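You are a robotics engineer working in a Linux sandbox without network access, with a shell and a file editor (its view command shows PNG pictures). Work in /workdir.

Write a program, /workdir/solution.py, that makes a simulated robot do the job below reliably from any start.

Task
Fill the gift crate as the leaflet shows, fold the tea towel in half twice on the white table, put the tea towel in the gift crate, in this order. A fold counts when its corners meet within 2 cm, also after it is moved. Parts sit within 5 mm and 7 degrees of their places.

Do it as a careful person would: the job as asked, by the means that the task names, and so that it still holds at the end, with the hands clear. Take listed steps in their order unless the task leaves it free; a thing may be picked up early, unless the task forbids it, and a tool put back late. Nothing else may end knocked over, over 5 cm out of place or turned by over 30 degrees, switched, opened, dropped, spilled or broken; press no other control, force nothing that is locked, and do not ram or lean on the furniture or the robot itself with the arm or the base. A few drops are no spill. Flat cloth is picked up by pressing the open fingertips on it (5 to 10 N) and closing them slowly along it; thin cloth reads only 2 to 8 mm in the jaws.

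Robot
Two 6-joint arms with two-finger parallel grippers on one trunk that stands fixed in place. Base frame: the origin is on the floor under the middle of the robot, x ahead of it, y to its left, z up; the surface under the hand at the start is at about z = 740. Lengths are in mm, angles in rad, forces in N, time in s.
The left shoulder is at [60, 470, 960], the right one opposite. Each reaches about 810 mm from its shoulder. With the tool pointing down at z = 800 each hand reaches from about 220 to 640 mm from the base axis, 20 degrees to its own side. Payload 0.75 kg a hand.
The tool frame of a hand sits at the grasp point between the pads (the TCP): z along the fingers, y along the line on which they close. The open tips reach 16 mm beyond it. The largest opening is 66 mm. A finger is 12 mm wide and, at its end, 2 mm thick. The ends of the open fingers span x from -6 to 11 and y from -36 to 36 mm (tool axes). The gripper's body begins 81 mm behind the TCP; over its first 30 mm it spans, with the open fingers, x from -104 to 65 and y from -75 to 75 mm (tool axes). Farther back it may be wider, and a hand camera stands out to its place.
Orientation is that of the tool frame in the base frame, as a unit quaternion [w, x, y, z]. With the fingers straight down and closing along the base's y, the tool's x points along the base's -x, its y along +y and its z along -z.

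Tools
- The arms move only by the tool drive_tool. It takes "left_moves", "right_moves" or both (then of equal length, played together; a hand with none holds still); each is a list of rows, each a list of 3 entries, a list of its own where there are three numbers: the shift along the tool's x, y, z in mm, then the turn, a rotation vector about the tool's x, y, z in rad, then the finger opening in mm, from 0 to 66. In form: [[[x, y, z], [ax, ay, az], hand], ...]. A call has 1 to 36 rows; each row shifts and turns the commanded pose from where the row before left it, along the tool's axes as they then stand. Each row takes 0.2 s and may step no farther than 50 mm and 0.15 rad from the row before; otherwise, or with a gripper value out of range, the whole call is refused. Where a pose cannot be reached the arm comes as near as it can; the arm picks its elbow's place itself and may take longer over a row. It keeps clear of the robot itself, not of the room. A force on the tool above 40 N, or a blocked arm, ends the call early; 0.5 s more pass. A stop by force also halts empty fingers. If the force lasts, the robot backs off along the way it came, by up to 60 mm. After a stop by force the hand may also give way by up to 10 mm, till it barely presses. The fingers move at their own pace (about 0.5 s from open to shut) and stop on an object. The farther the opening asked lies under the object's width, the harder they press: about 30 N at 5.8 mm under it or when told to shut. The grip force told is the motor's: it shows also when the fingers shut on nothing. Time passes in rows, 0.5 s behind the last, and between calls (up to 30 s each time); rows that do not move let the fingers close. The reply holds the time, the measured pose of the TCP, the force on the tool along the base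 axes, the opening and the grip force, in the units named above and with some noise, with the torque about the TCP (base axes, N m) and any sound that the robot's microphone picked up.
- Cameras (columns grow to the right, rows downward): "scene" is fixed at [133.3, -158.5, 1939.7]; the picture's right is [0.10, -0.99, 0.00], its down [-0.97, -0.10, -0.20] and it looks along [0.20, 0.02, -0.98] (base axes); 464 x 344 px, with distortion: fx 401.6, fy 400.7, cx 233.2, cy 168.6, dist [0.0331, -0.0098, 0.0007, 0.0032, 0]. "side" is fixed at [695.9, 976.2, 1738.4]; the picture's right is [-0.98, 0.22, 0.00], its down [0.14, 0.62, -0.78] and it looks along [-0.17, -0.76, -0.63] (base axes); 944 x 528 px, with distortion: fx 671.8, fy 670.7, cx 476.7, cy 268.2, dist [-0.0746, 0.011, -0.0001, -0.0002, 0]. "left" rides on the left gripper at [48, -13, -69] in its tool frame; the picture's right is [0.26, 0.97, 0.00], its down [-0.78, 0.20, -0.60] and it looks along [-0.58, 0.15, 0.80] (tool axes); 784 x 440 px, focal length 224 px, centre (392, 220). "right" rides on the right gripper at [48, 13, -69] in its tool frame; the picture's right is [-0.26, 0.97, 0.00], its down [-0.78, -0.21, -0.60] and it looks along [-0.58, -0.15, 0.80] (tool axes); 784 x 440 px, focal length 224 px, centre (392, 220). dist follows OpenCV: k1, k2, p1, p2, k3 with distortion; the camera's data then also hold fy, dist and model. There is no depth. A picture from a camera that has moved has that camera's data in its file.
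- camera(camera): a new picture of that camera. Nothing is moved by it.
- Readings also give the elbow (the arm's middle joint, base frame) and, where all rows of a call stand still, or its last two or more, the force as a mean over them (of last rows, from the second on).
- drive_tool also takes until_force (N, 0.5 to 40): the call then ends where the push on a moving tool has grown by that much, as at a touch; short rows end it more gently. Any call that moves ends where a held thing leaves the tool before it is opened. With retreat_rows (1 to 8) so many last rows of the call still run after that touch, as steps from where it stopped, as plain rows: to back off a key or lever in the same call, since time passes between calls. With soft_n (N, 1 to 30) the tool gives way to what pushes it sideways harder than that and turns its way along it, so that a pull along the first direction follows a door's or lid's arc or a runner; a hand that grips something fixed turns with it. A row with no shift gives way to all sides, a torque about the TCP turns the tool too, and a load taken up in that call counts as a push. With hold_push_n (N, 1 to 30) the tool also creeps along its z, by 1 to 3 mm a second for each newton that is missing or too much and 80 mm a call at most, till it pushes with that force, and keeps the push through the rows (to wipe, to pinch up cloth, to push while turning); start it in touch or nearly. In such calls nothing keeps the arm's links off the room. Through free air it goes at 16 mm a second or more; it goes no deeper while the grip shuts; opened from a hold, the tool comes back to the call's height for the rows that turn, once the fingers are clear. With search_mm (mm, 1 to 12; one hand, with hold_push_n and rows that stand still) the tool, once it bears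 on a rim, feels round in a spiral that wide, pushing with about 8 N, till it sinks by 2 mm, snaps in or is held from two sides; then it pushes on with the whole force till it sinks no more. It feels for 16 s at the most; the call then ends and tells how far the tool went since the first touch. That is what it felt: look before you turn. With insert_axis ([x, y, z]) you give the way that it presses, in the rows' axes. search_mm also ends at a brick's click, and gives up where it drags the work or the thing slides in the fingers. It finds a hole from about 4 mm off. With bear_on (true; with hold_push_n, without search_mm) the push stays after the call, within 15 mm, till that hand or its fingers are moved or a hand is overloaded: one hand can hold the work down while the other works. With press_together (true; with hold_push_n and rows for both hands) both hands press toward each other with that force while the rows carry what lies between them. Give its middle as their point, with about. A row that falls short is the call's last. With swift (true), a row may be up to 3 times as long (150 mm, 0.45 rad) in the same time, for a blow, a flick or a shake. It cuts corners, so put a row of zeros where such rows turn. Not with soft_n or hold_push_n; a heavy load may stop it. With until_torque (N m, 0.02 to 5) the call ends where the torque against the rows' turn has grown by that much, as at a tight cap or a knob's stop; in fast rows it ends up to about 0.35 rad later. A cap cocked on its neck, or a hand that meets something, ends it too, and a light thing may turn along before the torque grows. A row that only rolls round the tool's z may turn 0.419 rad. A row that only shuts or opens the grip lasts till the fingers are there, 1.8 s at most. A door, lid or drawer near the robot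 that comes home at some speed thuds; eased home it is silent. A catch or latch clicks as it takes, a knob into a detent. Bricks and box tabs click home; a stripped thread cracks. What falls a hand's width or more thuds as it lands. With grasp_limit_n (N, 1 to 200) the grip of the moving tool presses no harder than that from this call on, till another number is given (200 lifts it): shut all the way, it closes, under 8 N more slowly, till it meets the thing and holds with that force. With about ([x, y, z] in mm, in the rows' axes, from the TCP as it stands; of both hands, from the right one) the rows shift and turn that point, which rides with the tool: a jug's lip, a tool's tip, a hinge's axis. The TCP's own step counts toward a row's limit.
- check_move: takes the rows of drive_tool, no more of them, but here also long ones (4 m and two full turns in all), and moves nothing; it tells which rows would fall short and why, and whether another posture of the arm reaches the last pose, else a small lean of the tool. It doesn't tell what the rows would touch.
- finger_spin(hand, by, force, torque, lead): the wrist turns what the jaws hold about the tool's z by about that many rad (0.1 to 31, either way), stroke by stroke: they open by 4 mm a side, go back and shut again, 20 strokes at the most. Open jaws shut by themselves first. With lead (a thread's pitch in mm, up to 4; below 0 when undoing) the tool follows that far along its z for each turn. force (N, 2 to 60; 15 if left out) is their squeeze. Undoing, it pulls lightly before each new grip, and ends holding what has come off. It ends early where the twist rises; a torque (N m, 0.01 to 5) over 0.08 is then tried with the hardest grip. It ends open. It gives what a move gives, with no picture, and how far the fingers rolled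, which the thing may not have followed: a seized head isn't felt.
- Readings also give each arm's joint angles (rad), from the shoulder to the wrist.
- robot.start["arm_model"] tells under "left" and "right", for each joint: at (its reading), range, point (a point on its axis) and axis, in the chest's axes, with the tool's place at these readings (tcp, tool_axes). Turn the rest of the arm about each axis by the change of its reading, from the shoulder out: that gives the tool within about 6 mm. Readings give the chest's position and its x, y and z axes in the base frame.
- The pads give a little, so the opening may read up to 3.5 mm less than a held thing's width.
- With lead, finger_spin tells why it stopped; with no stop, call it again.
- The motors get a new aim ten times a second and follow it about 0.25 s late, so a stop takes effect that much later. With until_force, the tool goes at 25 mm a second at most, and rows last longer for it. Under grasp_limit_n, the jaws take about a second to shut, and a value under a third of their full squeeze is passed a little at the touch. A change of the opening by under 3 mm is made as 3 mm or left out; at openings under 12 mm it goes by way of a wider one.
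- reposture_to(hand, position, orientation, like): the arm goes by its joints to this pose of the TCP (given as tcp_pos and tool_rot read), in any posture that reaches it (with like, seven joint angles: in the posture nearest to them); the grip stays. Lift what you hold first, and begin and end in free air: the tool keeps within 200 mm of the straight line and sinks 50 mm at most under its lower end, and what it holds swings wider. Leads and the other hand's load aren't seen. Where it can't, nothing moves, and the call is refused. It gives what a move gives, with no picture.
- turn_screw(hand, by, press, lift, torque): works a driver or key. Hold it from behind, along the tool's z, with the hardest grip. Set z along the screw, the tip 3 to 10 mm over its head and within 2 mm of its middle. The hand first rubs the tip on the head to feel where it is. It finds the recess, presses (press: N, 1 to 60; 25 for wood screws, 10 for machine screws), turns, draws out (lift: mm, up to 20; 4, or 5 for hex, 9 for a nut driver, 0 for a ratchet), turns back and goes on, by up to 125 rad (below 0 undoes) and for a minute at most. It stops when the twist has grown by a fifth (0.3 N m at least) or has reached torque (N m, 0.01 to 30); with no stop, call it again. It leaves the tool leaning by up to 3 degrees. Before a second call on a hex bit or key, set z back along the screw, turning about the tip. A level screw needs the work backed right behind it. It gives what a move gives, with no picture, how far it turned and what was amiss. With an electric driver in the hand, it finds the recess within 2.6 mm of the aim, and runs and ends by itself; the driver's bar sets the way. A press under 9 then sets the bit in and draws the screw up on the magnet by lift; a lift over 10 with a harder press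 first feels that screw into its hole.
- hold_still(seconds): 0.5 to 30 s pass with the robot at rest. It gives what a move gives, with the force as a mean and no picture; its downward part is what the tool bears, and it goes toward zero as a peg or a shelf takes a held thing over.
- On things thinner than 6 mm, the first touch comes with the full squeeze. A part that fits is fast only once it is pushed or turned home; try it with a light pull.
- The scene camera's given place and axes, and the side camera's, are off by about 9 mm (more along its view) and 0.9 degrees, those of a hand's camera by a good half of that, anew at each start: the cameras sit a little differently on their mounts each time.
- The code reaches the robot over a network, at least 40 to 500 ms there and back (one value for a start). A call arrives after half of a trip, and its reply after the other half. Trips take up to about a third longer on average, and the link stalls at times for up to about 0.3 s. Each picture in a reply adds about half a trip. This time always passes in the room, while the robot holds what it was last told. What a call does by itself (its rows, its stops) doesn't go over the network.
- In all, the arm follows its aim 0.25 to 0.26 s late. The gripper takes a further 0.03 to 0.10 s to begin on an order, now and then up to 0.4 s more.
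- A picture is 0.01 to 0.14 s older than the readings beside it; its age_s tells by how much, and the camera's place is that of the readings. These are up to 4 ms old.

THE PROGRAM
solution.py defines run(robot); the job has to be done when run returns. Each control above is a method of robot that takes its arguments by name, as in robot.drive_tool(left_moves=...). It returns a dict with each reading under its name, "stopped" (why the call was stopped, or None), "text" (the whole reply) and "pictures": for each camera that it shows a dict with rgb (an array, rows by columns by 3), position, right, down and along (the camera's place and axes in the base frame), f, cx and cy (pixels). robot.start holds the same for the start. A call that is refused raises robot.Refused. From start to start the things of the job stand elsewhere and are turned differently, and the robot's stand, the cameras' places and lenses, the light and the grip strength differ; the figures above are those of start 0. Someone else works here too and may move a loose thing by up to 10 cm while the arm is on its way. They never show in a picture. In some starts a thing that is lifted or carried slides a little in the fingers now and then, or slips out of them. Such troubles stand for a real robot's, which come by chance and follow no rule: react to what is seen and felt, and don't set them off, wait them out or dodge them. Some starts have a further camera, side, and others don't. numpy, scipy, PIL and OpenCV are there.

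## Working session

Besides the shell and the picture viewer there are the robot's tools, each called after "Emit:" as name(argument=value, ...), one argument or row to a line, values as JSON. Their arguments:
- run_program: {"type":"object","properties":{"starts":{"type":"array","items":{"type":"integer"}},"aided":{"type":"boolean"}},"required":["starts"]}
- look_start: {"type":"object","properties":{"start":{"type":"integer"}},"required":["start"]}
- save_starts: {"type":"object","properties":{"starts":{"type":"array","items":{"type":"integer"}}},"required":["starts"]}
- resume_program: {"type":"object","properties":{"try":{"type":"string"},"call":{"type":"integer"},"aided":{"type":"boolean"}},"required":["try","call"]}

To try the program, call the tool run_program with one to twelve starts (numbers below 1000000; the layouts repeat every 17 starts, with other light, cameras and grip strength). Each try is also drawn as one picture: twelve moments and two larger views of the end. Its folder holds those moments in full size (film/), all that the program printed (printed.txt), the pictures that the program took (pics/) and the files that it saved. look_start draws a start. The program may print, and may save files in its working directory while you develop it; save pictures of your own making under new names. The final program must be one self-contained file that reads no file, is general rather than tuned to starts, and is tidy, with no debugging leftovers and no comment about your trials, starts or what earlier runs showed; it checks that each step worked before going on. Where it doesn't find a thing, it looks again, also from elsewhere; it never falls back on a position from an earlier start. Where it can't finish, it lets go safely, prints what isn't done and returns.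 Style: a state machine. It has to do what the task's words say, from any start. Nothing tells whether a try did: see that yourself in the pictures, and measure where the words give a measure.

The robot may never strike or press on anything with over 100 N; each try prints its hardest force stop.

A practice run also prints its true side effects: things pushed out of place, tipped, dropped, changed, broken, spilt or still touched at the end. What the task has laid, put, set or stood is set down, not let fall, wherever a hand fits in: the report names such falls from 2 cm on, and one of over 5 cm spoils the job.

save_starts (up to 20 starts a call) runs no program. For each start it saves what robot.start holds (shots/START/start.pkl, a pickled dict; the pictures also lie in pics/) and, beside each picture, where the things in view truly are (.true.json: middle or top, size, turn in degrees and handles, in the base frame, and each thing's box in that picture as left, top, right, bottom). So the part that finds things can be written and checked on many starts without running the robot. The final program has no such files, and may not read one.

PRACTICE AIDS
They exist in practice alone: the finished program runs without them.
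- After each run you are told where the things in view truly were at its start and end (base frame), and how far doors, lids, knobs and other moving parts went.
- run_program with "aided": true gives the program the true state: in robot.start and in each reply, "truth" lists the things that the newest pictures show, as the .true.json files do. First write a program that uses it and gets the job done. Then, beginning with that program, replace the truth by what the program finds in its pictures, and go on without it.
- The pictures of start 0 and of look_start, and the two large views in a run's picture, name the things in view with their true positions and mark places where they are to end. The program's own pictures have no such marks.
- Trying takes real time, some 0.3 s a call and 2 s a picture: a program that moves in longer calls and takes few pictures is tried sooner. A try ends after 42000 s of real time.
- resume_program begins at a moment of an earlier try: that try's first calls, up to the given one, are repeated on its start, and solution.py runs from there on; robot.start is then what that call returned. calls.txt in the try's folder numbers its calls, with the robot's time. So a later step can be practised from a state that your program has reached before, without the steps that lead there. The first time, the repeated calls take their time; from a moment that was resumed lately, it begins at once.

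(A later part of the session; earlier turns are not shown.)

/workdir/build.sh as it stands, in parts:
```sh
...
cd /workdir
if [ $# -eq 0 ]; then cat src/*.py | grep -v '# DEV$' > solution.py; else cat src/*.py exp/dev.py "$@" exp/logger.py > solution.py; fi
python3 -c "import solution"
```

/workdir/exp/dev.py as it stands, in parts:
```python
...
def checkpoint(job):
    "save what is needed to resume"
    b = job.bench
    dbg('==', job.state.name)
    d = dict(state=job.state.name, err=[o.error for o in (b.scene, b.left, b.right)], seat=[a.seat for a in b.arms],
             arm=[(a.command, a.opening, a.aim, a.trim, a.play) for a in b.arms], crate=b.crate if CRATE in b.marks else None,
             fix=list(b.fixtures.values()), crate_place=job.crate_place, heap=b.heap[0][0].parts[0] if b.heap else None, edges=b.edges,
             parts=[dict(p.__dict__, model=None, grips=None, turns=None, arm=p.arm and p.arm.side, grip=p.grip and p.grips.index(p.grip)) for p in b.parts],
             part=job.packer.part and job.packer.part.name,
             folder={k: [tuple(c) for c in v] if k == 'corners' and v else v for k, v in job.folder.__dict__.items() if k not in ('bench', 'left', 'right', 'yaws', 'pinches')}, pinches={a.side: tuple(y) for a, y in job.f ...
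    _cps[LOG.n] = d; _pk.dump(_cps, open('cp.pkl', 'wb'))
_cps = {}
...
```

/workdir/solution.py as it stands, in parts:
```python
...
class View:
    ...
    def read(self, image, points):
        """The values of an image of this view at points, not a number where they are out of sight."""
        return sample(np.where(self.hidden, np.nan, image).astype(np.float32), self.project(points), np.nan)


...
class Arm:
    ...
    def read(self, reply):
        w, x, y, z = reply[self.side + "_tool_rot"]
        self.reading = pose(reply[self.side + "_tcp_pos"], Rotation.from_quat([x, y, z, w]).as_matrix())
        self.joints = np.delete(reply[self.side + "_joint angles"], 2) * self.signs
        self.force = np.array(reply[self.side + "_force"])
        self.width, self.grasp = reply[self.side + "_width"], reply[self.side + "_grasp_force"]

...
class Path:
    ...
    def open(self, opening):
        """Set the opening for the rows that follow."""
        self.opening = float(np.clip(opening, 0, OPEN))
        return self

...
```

Emit:
run_program(
  starts=[176,193,210,227,244,261,278,295,312,329,346,363],
  aided=true,
)

```text
start 176: the program ran to its end; ended at 0 s after 0 calls; force stops 0; side effects: none; picture: runs/052_start176/film.png
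truly, at the start (base frame, mm): gift crate middle [618.0, -385.0, 760.0], turned -56.0 degrees; crate divider middle [406.0, 348.0, 767.0], turned 161.0 degrees; rhubarb sauce jar middle [390.0, -142.0, 768.0], turned -9.0 degrees; chia jam jar middle [606.0, 75.0, 768.0], turned -43.0 degrees; maple syrup jar middle [626.0, -142.0, 768.0], turned -131.0 degrees; chutney jar middle [513.0, -124.0, 768.0], turned 68.0 degrees; jam spoon middle [646.0, 442.0, 804.0], turned -105.0 degrees; syrup dipper middle [632.0, 388.0, 800.0], turned -105.0 degrees; tea towel middle [456.0, 157.0, 759.0], its own corners [[571.0, 124.0, 741.0], [517.0, 190.0, 741.0], [313.0, 144.0, 741.0], [440.0, 207.0, 782.0]], 19% lying open; white table top [580.0, 50.0, 740.0], turned 90.0 degrees; gift crate top [592.0, -402.0, 746.0], turned 124.0 degrees; slotted block middle [406.0, 348.0, 749.0], turned -109.0 degrees
truly, at the end (base frame, mm): gift crate middle [618.0, -385.0, 760.0], turned -56.0 degrees; crate divider middle [406.0, 348.0, 767.0], turned 161.0 degrees; rhubarb sauce jar middle [390.0, -142.0, 768.0], turned -9.0 degrees; chia jam jar middle [606.0, 75.0, 768.0], turned -43.0 degrees; maple syrup jar middle [626.0, -142.0, 768.0], turned -131.0 degrees; chutney jar middle [513.0, -124.0, 768.0], turned 68.0 degrees; jam spoon middle [646.0, 442.0, 804.0], turned -105.0 degrees; syrup dipper middle [632.0, 388.0, 800.0], turned -105.0 degrees; tea towel middle [456.0, 157.0, 759.0], its own corners [[571.0, 124.0, 741.0], [517.0, 190.0, 741.0], [313.0, 144.0, 741.0], [440.0, 207.0, 782.0]], 19% lying open; white table top [580.0, 50.0, 740.0], turned 90.0 degrees; gift crate top [592.0, -402.0, 746.0], turned 124.0 degrees; slotted block middle [406.0, 348.0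, 749.0], turned -109.0 degrees
began 22:45:11
AttributeError("Can't get local object 'init.<locals>.<lambda>'")
ended 22:45:11 real 0 cpu 1 sim 0.0

start 193: the program ran to its end; ended at 0 s after 0 calls; force stops 0; side effects: none; picture: runs/052_start193/film.png
truly, at the start (base frame, mm): gift crate middle [618.0, -385.0, 760.0], turned -56.0 degrees; crate divider middle [406.0, 348.0, 767.0], turned 161.0 degrees; rhubarb sauce jar middle [390.0, -142.0, 768.0], turned -9.0 degrees; chia jam jar middle [606.0, 75.0, 768.0], turned -43.0 degrees; maple syrup jar middle [626.0, -142.0, 768.0], turned -131.0 degrees; chutney jar middle [513.0, -124.0, 768.0], turned 68.0 degrees; jam spoon middle [646.0, 442.0, 804.0], turned -105.0 degrees; syrup dipper middle [632.0, 388.0, 800.0], turned -105.0 degrees; tea towel middle [456.0, 157.0, 759.0], its own corners [[571.0, 124.0, 741.0], [517.0, 190.0, 741.0], [313.0, 144.0, 741.0], [440.0, 207.0, 782.0]], 19% lying open; white table top [580.0, 50.0, 740.0], turned 90.0 degrees; gift crate top [592.0, -402.0, 746.0], turned 124.0 degrees; slotted block middle [406.0, 348.0, 749.0], turned -109.0 degrees
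truly, at the end (base frame, mm): gift crate middle [618.0, -385.0, 760.0], turned -56.0 degrees; crate divider middle [406.0, 348.0, 767.0], turned 161.0 degrees; rhubarb sauce jar middle [390.0, -142.0, 768.0], turned -9.0 degrees; chia jam jar middle [606.0, 75.0, 768.0], turned -43.0 degrees; maple syrup jar middle [626.0, -142.0, 768.0], turned -131.0 degrees; chutney jar middle [513.0, -124.0, 768.0], turned 68.0 degrees; jam spoon middle [646.0, 442.0, 804.0], turned -105.0 degrees; syrup dipper middle [632.0, 388.0, 800.0], turned -105.0 degrees; tea towel middle [456.0, 157.0, 759.0], its own corners [[571.0, 124.0, 741.0], [517.0, 190.0, 741.0], [313.0, 144.0, 741.0], [440.0, 207.0, 782.0]], 19% lying open; white table top [580.0, 50.0, 740.0], turned 90.0 degrees; gift crate top [592.0, -402.0, 746.0], turned 124.0 degrees; slotted block middle [406.0, 348.0, 749.0], turned -109.0 degrees
began 22:45:09
AttributeError("Can't get local object 'init.<locals>.<lambda>'")
ended 22:45:10 real 1 cpu 1 sim 0.0

start 210: the program ran to its end; ended at 0 s after 0 calls; force stops 0; side effects: none; picture: runs/052_start210/film.png
truly, at the start (base frame, mm): gift crate middle [618.0, -385.0, 760.0], turned -56.0 degrees; crate divider middle [406.0, 348.0, 767.0], turned 161.0 degrees; rhubarb sauce jar middle [390.0, -142.0, 768.0], turned -9.0 degrees; chia jam jar middle [606.0, 75.0, 768.0], turned -43.0 degrees; maple syrup jar middle [626.0, -142.0, 768.0], turned -131.0 degrees; chutney jar middle [513.0, -124.0, 768.0], turned 68.0 degrees; jam spoon middle [646.0, 442.0, 804.0], turned -105.0 degrees; syrup dipper middle [632.0, 388.0, 800.0], turned -105.0 degrees; tea towel middle [456.0, 157.0, 759.0], its own corners [[571.0,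 124.0, 741.0], [517.0, 190.0, 741.0], [313.0, 144.0, 741.0], [440.0, 207.0, 782.0]], 19% lying open; white table top [580.0, 50.0, 740.0], turned 90.0 degrees; gift crate top [592.0, -402.0, 746.0], turned 124.0 degrees; slotted block middle [406.0, 348.0, 749.0], turned -109.0 degrees
truly, at the end (base frame, mm): gift crate middle [618.0, -385.0, 760.0], turned -56.0 degrees; crate divider middle [406.0, 348.0, 767.0], turned 161.0 degrees; rhubarb sauce jar middle [390.0, -142.0, 768.0], turned -9.0 degrees; chia jam jar middle [606.0, 75.0, 768.0], turned -43.0 degrees; maple syrup jar middle [626.0, -142.0, 768.0], turned -131.0 degrees; chutney jar middle [513.0, -124.0, 768.0], turned 68.0 degrees; jam spoon middle [646.0, 442.0, 804.0], turned -105.0 degrees; syrup dipper middle [632.0, 388.0, 800.0], turned -105.0 degrees; tea towel middle [456.0, 157.0, 759.0], its own corners [[571.0, 124.0, 741.0], [517.0, 190.0, 741.0], [313.0, 144.0, 741.0], [440.0, 207.0, 782.0]], 19% lying open; white table top [580.0, 50.0, 740.0], turned 90.0 degrees; gift crate top [592.0, -402.0, 746.0], turned 124.0 degrees; slotted block middle [406.0, 348.0, 749.0], turned -109.0 degrees
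began 22:45:44
AttributeError("Can't get local object 'init.<locals>.<lambda>'")
ended 22:45:44 real 0 cpu 1 sim 0.0

start 227: the program ran to its end; ended at 0 s after 0 calls; force stops 0; side effects: none; picture: runs/052_start227/film.png
truly, at the start (base frame, mm): gift crate middle [618.0, -385.0, 760.0], turned -56.0 degrees; crate divider middle [406.0, 348.0, 767.0], turned 161.0 degrees; rhubarb sauce jar middle [390.0, -142.0, 768.0], turned -9.0 degrees; chia jam jar middle [606.0, 75.0, 768.0], turned -43.0 degrees; maple syrup jar middle [626.0, -142.0, 768.0], turned -131.0 degrees; chutney jar middle [513.0, -124.0, 768.0], turned 68.0 degrees; jam spoon middle [646.0, 442.0, 804.0], turned -105.0 degrees; syrup dipper middle [632.0, 388.0, 800.0], turned -105.0 degrees; tea towel middle [456.0, 157.0, 759.0], its own corners [[571.0, 124.0, 741.0], [517.0, 190.0, 741.0], [313.0, 144.0, 741.0], [440.0, 207.0, 782.0]], 19% lying open; white table top [580.0, 50.0, 740.0], turned 90.0 degrees; gift crate top [592.0, -402.0, 746.0], turned 124.0 degrees; slotted block middle [406.0, 348.0, 749.0], turned -109.0 degrees
truly, at the end (base frame, mm): gift crate middle [618.0, -385.0, 760.0], turned -56.0 degrees; crate divider middle [406.0, 348.0, 767.0], turned 161.0 degrees; rhubarb sauce jar middle [390.0, -142.0, 768.0], turned -9.0 degrees; chia jam jar middle [606.0, 75.0, 768.0], turned -43.0 degrees; maple syrup jar middle [626.0, -142.0, 768.0], turned -131.0 degrees; chutney jar middle [513.0, -124.0, 768.0], turned 68.0 degrees; jam spoon middle [646.0, 442.0, 804.0], turned -105.0 degrees; syrup dipper middle [632.0, 388.0, 800.0], turned -105.0 degrees; tea towel middle [456.0, 157.0, 759.0], its own corners [[571.0,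 124.0, 741.0], [517.0, 190.0, 741.0], [313.0, 144.0, 741.0], [440.0, 207.0, 782.0]], 19% lying open; white table top [580.0, 50.0, 740.0], turned 90.0 degrees; gift crate top [592.0, -402.0, 746.0], turned 124.0 degrees; slotted block middle [406.0, 348.0, 749.0], turned -109.0 degrees
began 22:45:43
AttributeError("Can't get local object 'init.<locals>.<lambda>'")
ended 22:45:43 real 1 cpu 1 sim 0.0

start 244: the program ran to its end; ended at 0 s after 0 calls; force stops 0; side effects: none; picture: runs/052_start244/film.png
truly, at the start (base frame, mm): gift crate middle [618.0, -385.0, 760.0], turned -56.0 degrees; crate divider middle [406.0, 348.0, 767.0], turned 161.0 degrees; rhubarb sauce jar middle [390.0, -142.0, 768.0], turned -9.0 degrees; chia jam jar middle [606.0, 75.0, 768.0], turned -43.0 degrees; maple syrup jar middle [626.0, -142.0, 768.0], turned -131.0 degrees; chutney jar middle [513.0, -124.0, 768.0], turned 68.0 degrees; jam spoon middle [646.0, 442.0, 804.0], turned -105.0 degrees; syrup dipper middle [632.0, 388.0, 800.0], turned -105.0 degrees; tea towel middle [456.0, 157.0, 759.0], its own corners [[571.0, 124.0, 741.0], [517.0, 190.0, 741.0], [313.0, 144.0, 741.0], [440.0, 207.0, 782.0]], 19% lying open; white table top [580.0, 50.0, 740.0], turned 90.0 degrees; gift crate top [593.0, -402.0, 746.0], turned 124.0 degrees; slotted block middle [406.0, 348.0, 749.0], turned -109.0 degrees
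truly, at the end (base frame, mm): gift crate middle [618.0, -385.0, 760.0], turned -56.0 degrees; crate divider middle [406.0, 348.0, 767.0], turned 161.0 degrees; rhubarb sauce jar middle [390.0, -142.0, 768.0], turned -9.0 degrees; chia jam jar middle [606.0, 75.0, 768.0], turned -43.0 degrees; maple syrup jar middle [626.0, -142.0, 768.0], turned -131.0 degrees; chutney jar middle [513.0, -124.0, 768.0], turned 68.0 degrees; jam spoon middle [646.0, 442.0, 804.0], turned -105.0 degrees; syrup dipper middle [632.0, 388.0, 800.0], turned -105.0 degrees; tea towel middle [456.0, 157.0, 759.0], its own corners [[571.0, 124.0, 741.0], [517.0, 190.0, 741.0], [313.0, 144.0, 741.0], [440.0, 207.0, 782.0]], 19% lying open; white table top [580.0, 50.0, 740.0], turned 90.0 degrees; gift crate top [593.0, -402.0, 746.0], turned 124.0 degrees; slotted block middle [406.0, 348.0, 749.0], turned -109.0 degrees
began 22:45:44
AttributeError("Can't get local object 'init.<locals>.<lambda>'")
ended 22:45:44 real 0 cpu 1 sim 0.0

start 261: the program ran to its end; ended at 0 s after 0 calls; force stops 0; side effects: none; picture: runs/052_start261/film.png
truly, at the start (base frame, mm): gift crate middle [618.0, -385.0, 760.0], turned -56.0 degrees; crate divider middle [406.0, 348.0, 767.0], turned 161.0 degrees; rhubarb sauce jar middle [390.0, -142.0, 768.0], turned -9.0 degrees; chia jam jar middle [606.0, 75.0, 768.0], turned -43.0 degrees; maple syrup jar middle [626.0, -142.0, 768.0], turned -131.0 degrees; chutney jar middle [513.0, -124.0, 768.0], turned 68.0 degrees; jam spoon middle [646.0, 442.0, 804.0], turned -105.0 degrees; syrup dipper middle [632.0, 388.0, 800.0], turned -105.0 degrees; tea towel middle [456.0, 157.0, 759.0], its own corners [[571.0,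 124.0, 741.0], [517.0, 190.0, 741.0], [313.0, 144.0, 741.0], [440.0, 207.0, 782.0]], 19% lying open; white table top [580.0, 50.0, 740.0], turned 90.0 degrees; gift crate top [592.0, -402.0, 746.0], turned 124.0 degrees; slotted block middle [406.0, 348.0, 749.0], turned -109.0 degrees
truly, at the end (base frame, mm): gift crate middle [618.0, -385.0, 760.0], turned -56.0 degrees; crate divider middle [406.0, 348.0, 767.0], turned 161.0 degrees; rhubarb sauce jar middle [390.0, -142.0, 768.0], turned -9.0 degrees; chia jam jar middle [606.0, 75.0, 768.0], turned -43.0 degrees; maple syrup jar middle [626.0, -142.0, 768.0], turned -131.0 degrees; chutney jar middle [513.0, -124.0, 768.0], turned 68.0 degrees; jam spoon middle [646.0, 442.0, 804.0], turned -105.0 degrees; syrup dipper middle [632.0, 388.0, 800.0], turned -105.0 degrees; tea towel middle [456.0, 157.0, 759.0], its own corners [[571.0, 124.0, 741.0], [517.0, 190.0, 741.0], [313.0, 144.0, 741.0], [440.0, 207.0, 782.0]], 19% lying open; white table top [580.0, 50.0, 740.0], turned 90.0 degrees; gift crate top [592.0, -402.0, 746.0], turned 124.0 degrees; slotted block middle [406.0, 348.0, 749.0], turned -109.0 degrees
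began 22:45:44
AttributeError("Can't get local object 'init.<locals>.<lambda>'")
ended 22:45:44 real 0 cpu 1 sim 0.0

start 278: the program ran to its end; ended at 0 s after 0 calls; force stops 0; side effects: none; picture: runs/052_start278/film.png
truly, at the start (base frame, mm): gift crate middle [618.0, -385.0, 760.0], turned -56.0 degrees; crate divider middle [406.0, 348.0, 767.0], turned 161.0 degrees; rhubarb sauce jar middle [390.0, -142.0, 768.0], turned -9.0 degrees; chia jam jar middle [606.0, 75.0, 768.0], turned -43.0 degrees; maple syrup jar middle [626.0, -142.0, 768.0], turned -131.0 degrees; chutney jar middle [513.0, -124.0, 768.0], turned 68.0 degrees; jam spoon middle [646.0, 442.0, 804.0], turned -105.0 degrees; syrup dipper middle [632.0, 388.0, 800.0], turned -105.0 degrees; tea towel middle [456.0, 157.0, 759.0], its own corners [[571.0, 124.0, 741.0], [517.0, 190.0, 741.0], [313.0, 144.0, 741.0], [440.0, 207.0, 782.0]], 19% lying open; white table top [580.0, 50.0, 740.0], turned 90.0 degrees; gift crate top [592.0, -402.0, 746.0], turned 124.0 degrees; slotted block middle [406.0, 348.0, 749.0], turned -109.0 degrees
truly, at the end (base frame, mm): gift crate middle [618.0, -385.0, 760.0], turned -56.0 degrees; crate divider middle [406.0, 348.0, 767.0], turned 161.0 degrees; rhubarb sauce jar middle [390.0, -142.0, 768.0], turned -9.0 degrees; chia jam jar middle [606.0, 75.0, 768.0], turned -43.0 degrees; maple syrup jar middle [626.0, -142.0, 768.0], turned -131.0 degrees; chutney jar middle [513.0, -124.0, 768.0], turned 68.0 degrees; jam spoon middle [646.0, 442.0, 804.0], turned -105.0 degrees; syrup dipper middle [632.0, 388.0, 800.0], turned -105.0 degrees; tea towel middle [456.0, 157.0, 759.0], its own corners [[571.0,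 124.0, 741.0], [517.0, 190.0, 741.0], [313.0, 144.0, 741.0], [440.0, 207.0, 782.0]], 19% lying open; white table top [580.0, 50.0, 740.0], turned 90.0 degrees; gift crate top [592.0, -402.0, 746.0], turned 124.0 degrees; slotted block middle [406.0, 348.0, 749.0], turned -109.0 degrees
began 22:45:11
AttributeError("Can't get local object 'init.<locals>.<lambda>'")
ended 22:45:11 real 0 cpu 1 sim 0.0

start 295: the program ran to its end; ended at 0 s after 0 calls; force stops 0; side effects: none; picture: runs/052_start295/film.png
truly, at the start (base frame, mm): gift crate middle [618.0, -385.0, 760.0], turned -56.0 degrees; crate divider middle [406.0, 348.0, 767.0], turned 161.0 degrees; rhubarb sauce jar middle [390.0, -142.0, 768.0], turned -9.0 degrees; chia jam jar middle [606.0, 75.0, 768.0], turned -43.0 degrees; maple syrup jar middle [626.0, -142.0, 768.0], turned -131.0 degrees; chutney jar middle [513.0, -124.0, 768.0], turned 68.0 degrees; jam spoon middle [646.0, 442.0, 804.0], turned -105.0 degrees; syrup dipper middle [632.0, 388.0, 800.0], turned -105.0 degrees; tea towel middle [456.0, 157.0, 759.0], its own corners [[571.0, 124.0, 741.0], [517.0, 190.0, 741.0], [313.0, 144.0, 741.0], [440.0, 207.0, 782.0]], 19% lying open; white table top [580.0, 50.0, 740.0], turned 90.0 degrees; gift crate top [592.0, -402.0, 746.0], turned 124.0 degrees; slotted block middle [406.0, 348.0, 749.0], turned -109.0 degrees
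truly, at the end (base frame, mm): gift crate middle [618.0, -385.0, 760.0], turned -56.0 degrees; crate divider middle [406.0, 348.0, 767.0], turned 161.0 degrees; rhubarb sauce jar middle [390.0, -142.0, 768.0], turned -9.0 degrees; chia jam jar middle [606.0, 75.0, 768.0], turned -43.0 degrees; maple syrup jar middle [626.0, -142.0, 768.0], turned -131.0 degrees; chutney jar middle [513.0, -124.0, 768.0], turned 68.0 degrees; jam spoon middle [646.0, 442.0, 804.0], turned -105.0 degrees; syrup dipper middle [632.0, 388.0, 800.0], turned -105.0 degrees; tea towel middle [456.0, 157.0, 759.0], its own corners [[571.0, 124.0, 741.0], [517.0, 190.0, 741.0], [313.0, 144.0, 741.0], [440.0, 207.0, 782.0]], 19% lying open; white table top [580.0, 50.0, 740.0], turned 90.0 degrees; gift crate top [592.0, -402.0, 746.0], turned 124.0 degrees; slotted block middle [406.0, 348.0, 749.0], turned -109.0 degrees
began 22:45:44
AttributeError("Can't get local object 'init.<locals>.<lambda>'")
ended 22:45:44 real 0 cpu 1 sim 0.0

start 312: the program ran to its end; ended at 0 s after 0 calls; force stops 0; side effects: none; picture: runs/052_start312/film.png
truly, at the start (base frame, mm): gift crate middle [618.0, -385.0, 760.0], turned -56.0 degrees; crate divider middle [406.0, 348.0, 767.0], turned 161.0 degrees; rhubarb sauce jar middle [390.0, -142.0, 768.0], turned -9.0 degrees; chia jam jar middle [606.0, 75.0, 768.0], turned -43.0 degrees; maple syrup jar middle [626.0, -142.0, 768.0], turned -131.0 degrees; chutney jar middle [513.0, -124.0, 768.0], turned 68.0 degrees; jam spoon middle [646.0, 442.0, 804.0], turned -105.0 degrees; syrup dipper middle [632.0, 388.0, 800.0], turned -105.0 degrees; tea towel middle [456.0, 157.0, 759.0], its own corners [[571.0,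 124.0, 741.0], [517.0, 190.0, 741.0], [313.0, 144.0, 741.0], [440.0, 207.0, 782.0]], 19% lying open; white table top [580.0, 50.0, 740.0], turned 90.0 degrees; gift crate top [593.0, -402.0, 746.0], turned 124.0 degrees; slotted block middle [406.0, 348.0, 749.0], turned -109.0 degrees
truly, at the end (base frame, mm): gift crate middle [618.0, -385.0, 760.0], turned -56.0 degrees; crate divider middle [406.0, 348.0, 767.0], turned 161.0 degrees; rhubarb sauce jar middle [390.0, -142.0, 768.0], turned -9.0 degrees; chia jam jar middle [606.0, 75.0, 768.0], turned -43.0 degrees; maple syrup jar middle [626.0, -142.0, 768.0], turned -131.0 degrees; chutney jar middle [513.0, -124.0, 768.0], turned 68.0 degrees; jam spoon middle [646.0, 442.0, 804.0], turned -105.0 degrees; syrup dipper middle [632.0, 388.0, 800.0], turned -105.0 degrees; tea towel middle [456.0, 157.0, 759.0], its own corners [[571.0, 124.0, 741.0], [517.0, 190.0, 741.0], [313.0, 144.0, 741.0], [440.0, 207.0, 782.0]], 19% lying open; white table top [580.0, 50.0, 740.0], turned 90.0 degrees; gift crate top [593.0, -402.0, 746.0], turned 124.0 degrees; slotted block middle [406.0, 348.0, 749.0], turned -109.0 degrees
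began 22:45:09
AttributeError("Can't get local object 'init.<locals>.<lambda>'")
ended 22:45:10 real 1 cpu 1 sim 0.0

start 329: the program ran to its end; ended at 0 s after 0 calls; force stops 0; side effects: none; picture: runs/052_start329/film.png
truly, at the start (base frame, mm): gift crate middle [618.0, -385.0, 760.0], turned -56.0 degrees; crate divider middle [406.0, 348.0, 767.0], turned 161.0 degrees; rhubarb sauce jar middle [390.0, -142.0, 768.0], turned -9.0 degrees; chia jam jar middle [606.0, 75.0, 768.0], turned -43.0 degrees; maple syrup jar middle [626.0, -142.0, 768.0], turned -131.0 degrees; chutney jar middle [513.0, -124.0, 768.0], turned 68.0 degrees; jam spoon middle [646.0, 442.0, 804.0], turned -105.0 degrees; syrup dipper middle [632.0, 388.0, 800.0], turned -105.0 degrees; tea towel middle [456.0, 157.0, 759.0], its own corners [[571.0, 124.0, 741.0], [517.0, 190.0, 741.0], [313.0, 144.0, 741.0], [440.0, 207.0, 782.0]], 19% lying open; white table top [580.0, 50.0, 740.0], turned 90.0 degrees; gift crate top [592.0, -402.0, 746.0], turned 124.0 degrees; slotted block middle [406.0, 348.0, 749.0], turned -109.0 degrees
truly, at the end (base frame, mm): gift crate middle [618.0, -385.0, 760.0], turned -56.0 degrees; crate divider middle [406.0, 348.0, 767.0], turned 161.0 degrees; rhubarb sauce jar middle [390.0, -142.0, 768.0], turned -9.0 degrees; chia jam jar middle [606.0, 75.0, 768.0], turned -43.0 degrees; maple syrup jar middle [626.0, -142.0, 768.0], turned -131.0 degrees; chutney jar middle [513.0, -124.0, 768.0], turned 68.0 degrees; jam spoon middle [646.0, 442.0, 804.0], turned -105.0 degrees; syrup dipper middle [632.0, 388.0, 800.0], turned -105.0 degrees; tea towel middle [456.0, 157.0, 759.0], its own corners [[571.0,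 124.0, 741.0], [517.0, 190.0, 741.0], [313.0, 144.0, 741.0], [440.0, 207.0, 782.0]], 19% lying open; white table top [580.0, 50.0, 740.0], turned 90.0 degrees; gift crate top [592.0, -402.0, 746.0], turned 124.0 degrees; slotted block middle [406.0, 348.0, 749.0], turned -109.0 degrees
began 22:45:11
AttributeError("Can't get local object 'init.<locals>.<lambda>'")
ended 22:45:12 real 0 cpu 1 sim 0.0

start 346: the program ran to its end; ended at 0 s after 0 calls; force stops 0; side effects: none; picture: runs/052_start346/film.png
truly, at the start (base frame, mm): gift crate middle [618.0, -385.0, 760.0], turned -56.0 degrees; crate divider middle [406.0, 348.0, 767.0], turned 161.0 degrees; rhubarb sauce jar middle [390.0, -142.0, 768.0], turned -9.0 degrees; chia jam jar middle [606.0, 75.0, 768.0], turned -43.0 degrees; maple syrup jar middle [626.0, -142.0, 768.0], turned -131.0 degrees; chutney jar middle [513.0, -124.0, 768.0], turned 68.0 degrees; jam spoon middle [646.0, 442.0, 804.0], turned -105.0 degrees; syrup dipper middle [632.0, 388.0, 800.0], turned -105.0 degrees; tea towel middle [456.0, 157.0, 759.0], its own corners [[571.0, 124.0, 741.0], [517.0, 190.0, 741.0], [313.0, 144.0, 741.0], [440.0, 207.0, 782.0]], 19% lying open; white table top [580.0, 50.0, 740.0], turned 90.0 degrees; gift crate top [592.0, -402.0, 746.0], turned 124.0 degrees; slotted block middle [406.0, 348.0, 749.0], turned -109.0 degrees
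truly, at the end (base frame, mm): gift crate middle [618.0, -385.0, 760.0], turned -56.0 degrees; crate divider middle [406.0, 348.0, 767.0], turned 161.0 degrees; rhubarb sauce jar middle [390.0, -142.0, 768.0], turned -9.0 degrees; chia jam jar middle [606.0, 75.0, 768.0], turned -43.0 degrees; maple syrup jar middle [626.0, -142.0, 768.0], turned -131.0 degrees; chutney jar middle [513.0, -124.0, 768.0], turned 68.0 degrees; jam spoon middle [646.0, 442.0, 804.0], turned -105.0 degrees; syrup dipper middle [632.0, 388.0, 800.0], turned -105.0 degrees; tea towel middle [456.0, 157.0, 759.0], its own corners [[571.0, 124.0, 741.0], [517.0, 190.0, 741.0], [313.0, 144.0, 741.0], [440.0, 207.0, 782.0]], 19% lying open; white table top [580.0, 50.0, 740.0], turned 90.0 degrees; gift crate top [592.0, -402.0, 746.0], turned 124.0 degrees; slotted block middle [406.0, 348.0, 749.0], turned -109.0 degrees
began 22:45:41
AttributeError("Can't get local object 'init.<locals>.<lambda>'")
ended 22:45:41 real 0 cpu 1 sim 0.0

start 363: the program ran to its end; ended at 0 s after 0 calls; force stops 0; side effects: none; picture: runs/052_start363/film.png
truly, at the start (base frame, mm): gift crate middle [618.0, -385.0, 760.0], turned -56.0 degrees; crate divider middle [406.0, 348.0, 767.0], turned 161.0 degrees; rhubarb sauce jar middle [390.0, -142.0, 768.0], turned -9.0 degrees; chia jam jar middle [606.0, 75.0, 768.0], turned -43.0 degrees; maple syrup jar middle [626.0, -142.0, 768.0], turned -131.0 degrees; chutney jar middle [513.0, -124.0, 768.0], turned 68.0 degrees; jam spoon middle [646.0, 442.0, 804.0], turned -105.0 degrees; syrup dipper middle [632.0, 388.0, 800.0], turned -105.0 degrees; tea towel middle [456.0, 157.0, 759.0], its own corners [[571.0,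 124.0, 741.0], [517.0, 190.0, 741.0], [313.0, 144.0, 741.0], [440.0, 207.0, 782.0]], 19% lying open; white table top [580.0, 50.0, 740.0], turned 90.0 degrees; gift crate top [592.0, -402.0, 746.0], turned 124.0 degrees; slotted block middle [406.0, 348.0, 749.0], turned -109.0 degrees
truly, at the end (base frame, mm): gift crate middle [618.0, -385.0, 760.0], turned -56.0 degrees; crate divider middle [406.0, 348.0, 767.0], turned 161.0 degrees; rhubarb sauce jar middle [390.0, -142.0, 768.0], turned -9.0 degrees; chia jam jar middle [606.0, 75.0, 768.0], turned -43.0 degrees; maple syrup jar middle [626.0, -142.0, 768.0], turned -131.0 degrees; chutney jar middle [513.0, -124.0, 768.0], turned 68.0 degrees; jam spoon middle [646.0, 442.0, 804.0], turned -105.0 degrees; syrup dipper middle [632.0, 388.0, 800.0], turned -105.0 degrees; tea towel middle [456.0, 157.0, 759.0], its own corners [[571.0, 124.0, 741.0], [517.0, 190.0, 741.0], [313.0, 144.0, 741.0], [440.0, 207.0, 782.0]], 19% lying open; white table top [580.0, 50.0, 740.0], turned 90.0 degrees; gift crate top [592.0, -402.0, 746.0], turned 124.0 degrees; slotted block middle [406.0, 348.0, 749.0], turned -109.0 degrees
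began 22:45:12
AttributeError("Can't get local object 'init.<locals>.<lambda>'")
ended 22:45:12 real 0 cpu 1 sim 0.0
```

```bash
cd /workdir && python - <<'E'
s=open('exp/dev.py').read()
s=s.replace("if k not in ('bench', 'left', 'right', 'yaws', 'pinches')}","if k not in ('bench', 'left', 'right', 'yaws', 'pinches') and not callable(v)}")
s=s.replace("    _cps[LOG.n] = d; _pk.dump(_cps, open('cp.pkl', 'wb'))","    with contextlib.suppress(Exception): _pk.dumps(d); _cps[LOG.n] = d; _pk.dump(_cps, open('cp.pkl', 'wb'))")
open('exp/dev.py','w').write(s)
E
./build.sh exp/w1.py; grep -n "def side_view" -A2 solution.py; grep -n "def overhead" -A8 solution.py; grep -n "def look" -A22 src/d_rig.py
```

```text
2986:def side_view():
2987-    with contextlib.suppress(Exception): LOG.camera(camera='side')
2988-def more(*a): pass
1292:def overhead(arm, point, height):
1293-    """A pose from which the hand's camera looks straight down on a point, with the fingers out of the way."""
1294-    options, way = [], heading(point - arm.shoulder)
1295-    for yaw, lean in itertools.product(np.arange(-6, 7) * 0.4, np.arange(-0.3, 0.8, 0.1)):
1296-        R = downward(way + yaw, lean, way)
1297-        T = pose(point + height * UP - R @ arm.camera[:3, 3], R)
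1298-        options.append((arm.strain(T) + 30 * (R[2, 0] - 0.24) ** 2 + 3 * R[2, 1] ** 2, T))
1299-    cost, T = cheapest(options)
1300-    return T if cost < 9 else gaze(arm, point, height)
134:    def look(self, arm=None, alone=False):
135-        """A new picture from an arm's camera, or from the scene camera; `alone` if the other arm hides nothing."""
136-        name = "scene" if arm is None else arm.side
137-        return self.view(arm, self.robot.camera(camera=name)["pictures"][name], alone)
138-
139-    def sighted(self, view, mark, fit):
140-        """Tell the survey that a rigid fit in this view shows the landmark."""
141-        blur = np.r_[(fit.pose[:3, 3] - view.eye) * 0.8 / fit.size, 0, 0, 0]
142-        scaled = whitener(fit.info, np.r_[50, 50, 50, 0.3, 0.3, 0.3], np.vstack([np.diag(SIGHTING_NOISE), blur]))
143-        quarters = round(heading((inv(mark.first) @ fit.pose)[:3, 0]) / (math.pi / 2))
144-        before, after = inv(fit.pivot) @ view.T, level((0, 0, 0), quarters * math.pi / 2) @ inv(fit.pose) @ fit.pivot
145-        placed = view.placed
146-
147-        def residual(camera_error, mark_error):
148-            return scaled @ gap(np.eye(4), before @ inv(placed(camera_error)) @ mark.placed(mark_error) @ after)
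149-        self.survey.add([view.owner, mark], residual)
150-        corrected = view.placed(view.owner.error)
151-        fit.pose, view.T = corrected @ inv(view.T) @ fit.pose, corrected
152-
153-    def run(self, *paths, **options):
154-        """Play paths together. Returns None, or why they were stopped; the paths then keep the rows that are left."""
155-        paths = [path for path in paths if path.rows]
156-        total = max((len(path.rows) for path in paths), default=0)
```

```bash
cd /workdir && ls && cat exp/w1.py && wc -l src/*
```

```text
__pycache__
build.sh
d.sh
e.sh
ed.py
exp
lib0.py
pics
runs
shots
show.py
solution.py
src
start0
tmp

import os
K = int((os.getcwd().split('start') + ['0'])[1] or 0) // 17
def outline(self):
    "the pose of the doubled towel's middle, x from the open edge to the spine"
    arms = self.bench.arms
    pivot, middle = self.site + 130 * EX, self.site + 140 * EX
    self.shove([self.placed(TOWEL_LENGTH / 2), level(pivot, -0.4), level(pivot, -1.1), level(middle, -1.6)], [vec(-70, 90, 4), vec(70, -90, 4)])
    near_ = self.corners = self.find_edge(middle - TOWEL_WIDTH / 2 * EX, TOWEL_LENGTH / 2, 1)
    place = self.placed(300)
    far = [self.find_corner(arm, Corner(apply(place, (150, 105 * arm.outward, 0)), place[:3, :3] @ unit((-1, -arm.outward, 0))), 60) for arm in arms]
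    a, b = (near_[0].tip + far[0].tip) / 2, (near_[1].tip + far[1].tip) / 2
    dbg('outline', a, b, norm(near_[0].tip - far[0].tip), norm(near_[1].tip - far[1].tip), 'true', own().mean(0) + (3, -2, 0), stack())
    return level(a, heading(b - a)), norm(b - a)

def attitudes(self, track, spots):
    "for each arm a tool pose in the towel's frame that serves all along the track"
    def tours(arm, spot):
        for yaw, lean in itertools.product((0, math.pi), np.arange(-0.9, 0.95, 0.1)):
            G = tips_at(spot + (2.5 + max(3 * lean, -9 * lean)) * UP, downward(yaw, lean))
            poses = [place @ G for place in track]
            strain = max(map(arm.strain, poses))
            if strain < math.inf and all(clearance(hand(50 * (i == 0)), T, self.obstacles(), 13) > 12 for i, T in enumerate(poses)):
                yield strain + abs(abs(lean) - 0.25), G
    for (c1, A), (c2, B) in sorted(itertools.product(*map(tours, spots, spots.values())), key=lambda pair: pair[0][0] + pair[1][0]):
        if all(clearance(hand(50), A, [(hand(4), shifted(B, h * UP))]) > 24 for h in (0, 40, 100)) and clearance(hand(50), shifted(A, 55 * UP), [(hand(4), shifted(B, 60 * UP))]) > 15:
            dbg('attitudes', c1, c2, [(round(tool_yaw(T) / DEG), round(math.asin(T[0, 2]) / DEG)) for T in (A, B)])
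            return dict(zip(spots, (A, B)))
    raise Trouble("the hands cannot get there")

def carry(self, grips, places, step, rest=0):
    paths = [Path(arm) for arm in grips]
    for place in places:
        begin, way = self.now, gap(self.now, place)
        rows = math.ceil(norm(way * (1, 1, 1, 0, 0, 200)) / step + 0.01)
        for i in range(rows):
            for path in paths: path.add(nudged(begin, way * (i + 1) / rows) @ grips[path.arm])
        self.now = place
    self.play(*(p.wait(rest) for p in paths))

def snap(self, *words):
    self.bench.look(); side_view(); dbg(*words, [a.width for a in self.bench.arms], *own(), stack())

def mid_fold(self):
    b = self.bench
    H, s, force, first = (60, 100)[K % 2], (40, 60)[K // 2 % 2], (9, 16, 12)[K % 3], K // 4 % 2
    dbg('VARIANT', H, s, force, first)
    base, depth = outline(self)
    mid = base @ pose(105 * EX)
    site = self.site
    up = lambda T, d: shifted(T, vec(*d))
    at = lambda *stops: [level((x, site[1], TABLE + z), -math.pi / 2) for x, z in stops]
    gx = max(site[0] - 110, 185)
    direct = [up(mid, (0, 0, 165))] + at((site[0] - 5, 165), (site[0], 140), (site[0] + 80, 108), (site[0] + 200, 6))
    edgy = [up(mid, (0, 0, 165))] + at((site[0], 165), (gx, 165), (gx, 95), (site[0] + 10, 80), (site[0] + 90, 55), (site[0] + 170, 6))
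    spots = {self.left: vec(s - 105, 0, 0), self.right: vec(depth - 105 - 22, 0, 0)}
    lays = [direct, edgy][::1 - 2 * first]
    try: grips = attitudes(self, [mid, *direct, *edgy], spots)
    except Trouble: lays = [direct, direct]; grips = attitudes(self, [mid, *direct], spots); dbg('direct only')
    self.aim = lambda pinches: {arm: mid @ grips[arm] for arm in pinches}
    for k in range(3):
        self.pinch({self.right: Pinch(0, 0, 50)}, 11 + 3 * k)
        if self.right in self.yaws: break
    self.play(Path(self.right).line(up(mid @ grips[self.right], (0, 0, H)), 12))
    b.look(self.right); snap(self, 'SPINE')
    for k in range(3):
        self.pinch({self.left: Pinch(0, 0, 50)}, force + 3 * k)
        if self.left in self.yaws: break
    snap(self, 'EDGE')
    self.now = up(mid, (0, 0, H))
    self.play(*(Path(arm).line(self.now @ G, rows=6) for arm, G in grips.items()))
    for track in lays:
        carry(self, grips, track[:1], 14, 2)
        [b.look(a) for a in b.arms]; snap(self, 'HUNG')
        if track is direct:
            carry(self, grips, track[1:2], 20, 4); carry(self, grips, track[2:4], 12); snap(self, 'TOUCH'); carry(self, grips, track[4:], 12)
        else:
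            carry(self, grips, track[1:3], 20, 4); carry(self, grips, track[3:5], 14); snap(self, 'TOUCH'); carry(self, grips, track[5:], 12)
        snap(self, 'LAID', 'direct' if track is direct else 'edge')
        if track is lays[0] and len(lays) > 1 and not hasattr(self, 'again'):
            self.again = 1; carry(self, grips, [up(self.now, (0, 0, 160))], 14)
    del self.aim
    ahead = self.now[:3, 1]; self.yaws = {}
    self.play(*(Path(arm).open(30).by(13 * ahead + 4 * UP, 7).by(24 * ahead + 14 * UP, 9).by(55 * UP, 20) for arm in b.arms))
    b.park(); snap(self, 'OPENED')
    b.go(self.left, overhead(self.left, self.now[:3, 3] - 70 * ahead, 270), OPEN); b.look(self.left); dbg('DONE', stack())
    return State.DONE
Folder.turn_towel = mid_fold
_init = Job.__init__
def init(self, robot):
    _init(self, robot); self.packer.next_part = lambda: State.MAKE_ROOM
    if hasattr(LOG, 'n'): self.folder.rescue_towel = lambda f=self.folder.rescue_towel: f() if LOG.now < 450 else State.DONE
Job.__init__ = init
def run(robot): guarded(lambda: Job(robot).run())
   178 src/a_geom.py
   240 src/b_view.py
   216 src/c_arm.py
   210 src/d_rig.py
   247 src/e_models.py
   220 src/f_plan.py
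   271 src/g_bench.py
   479 src/h_fill.py
   736 src/i_towel.py
   106 src/j_job.py
  2903 total
```

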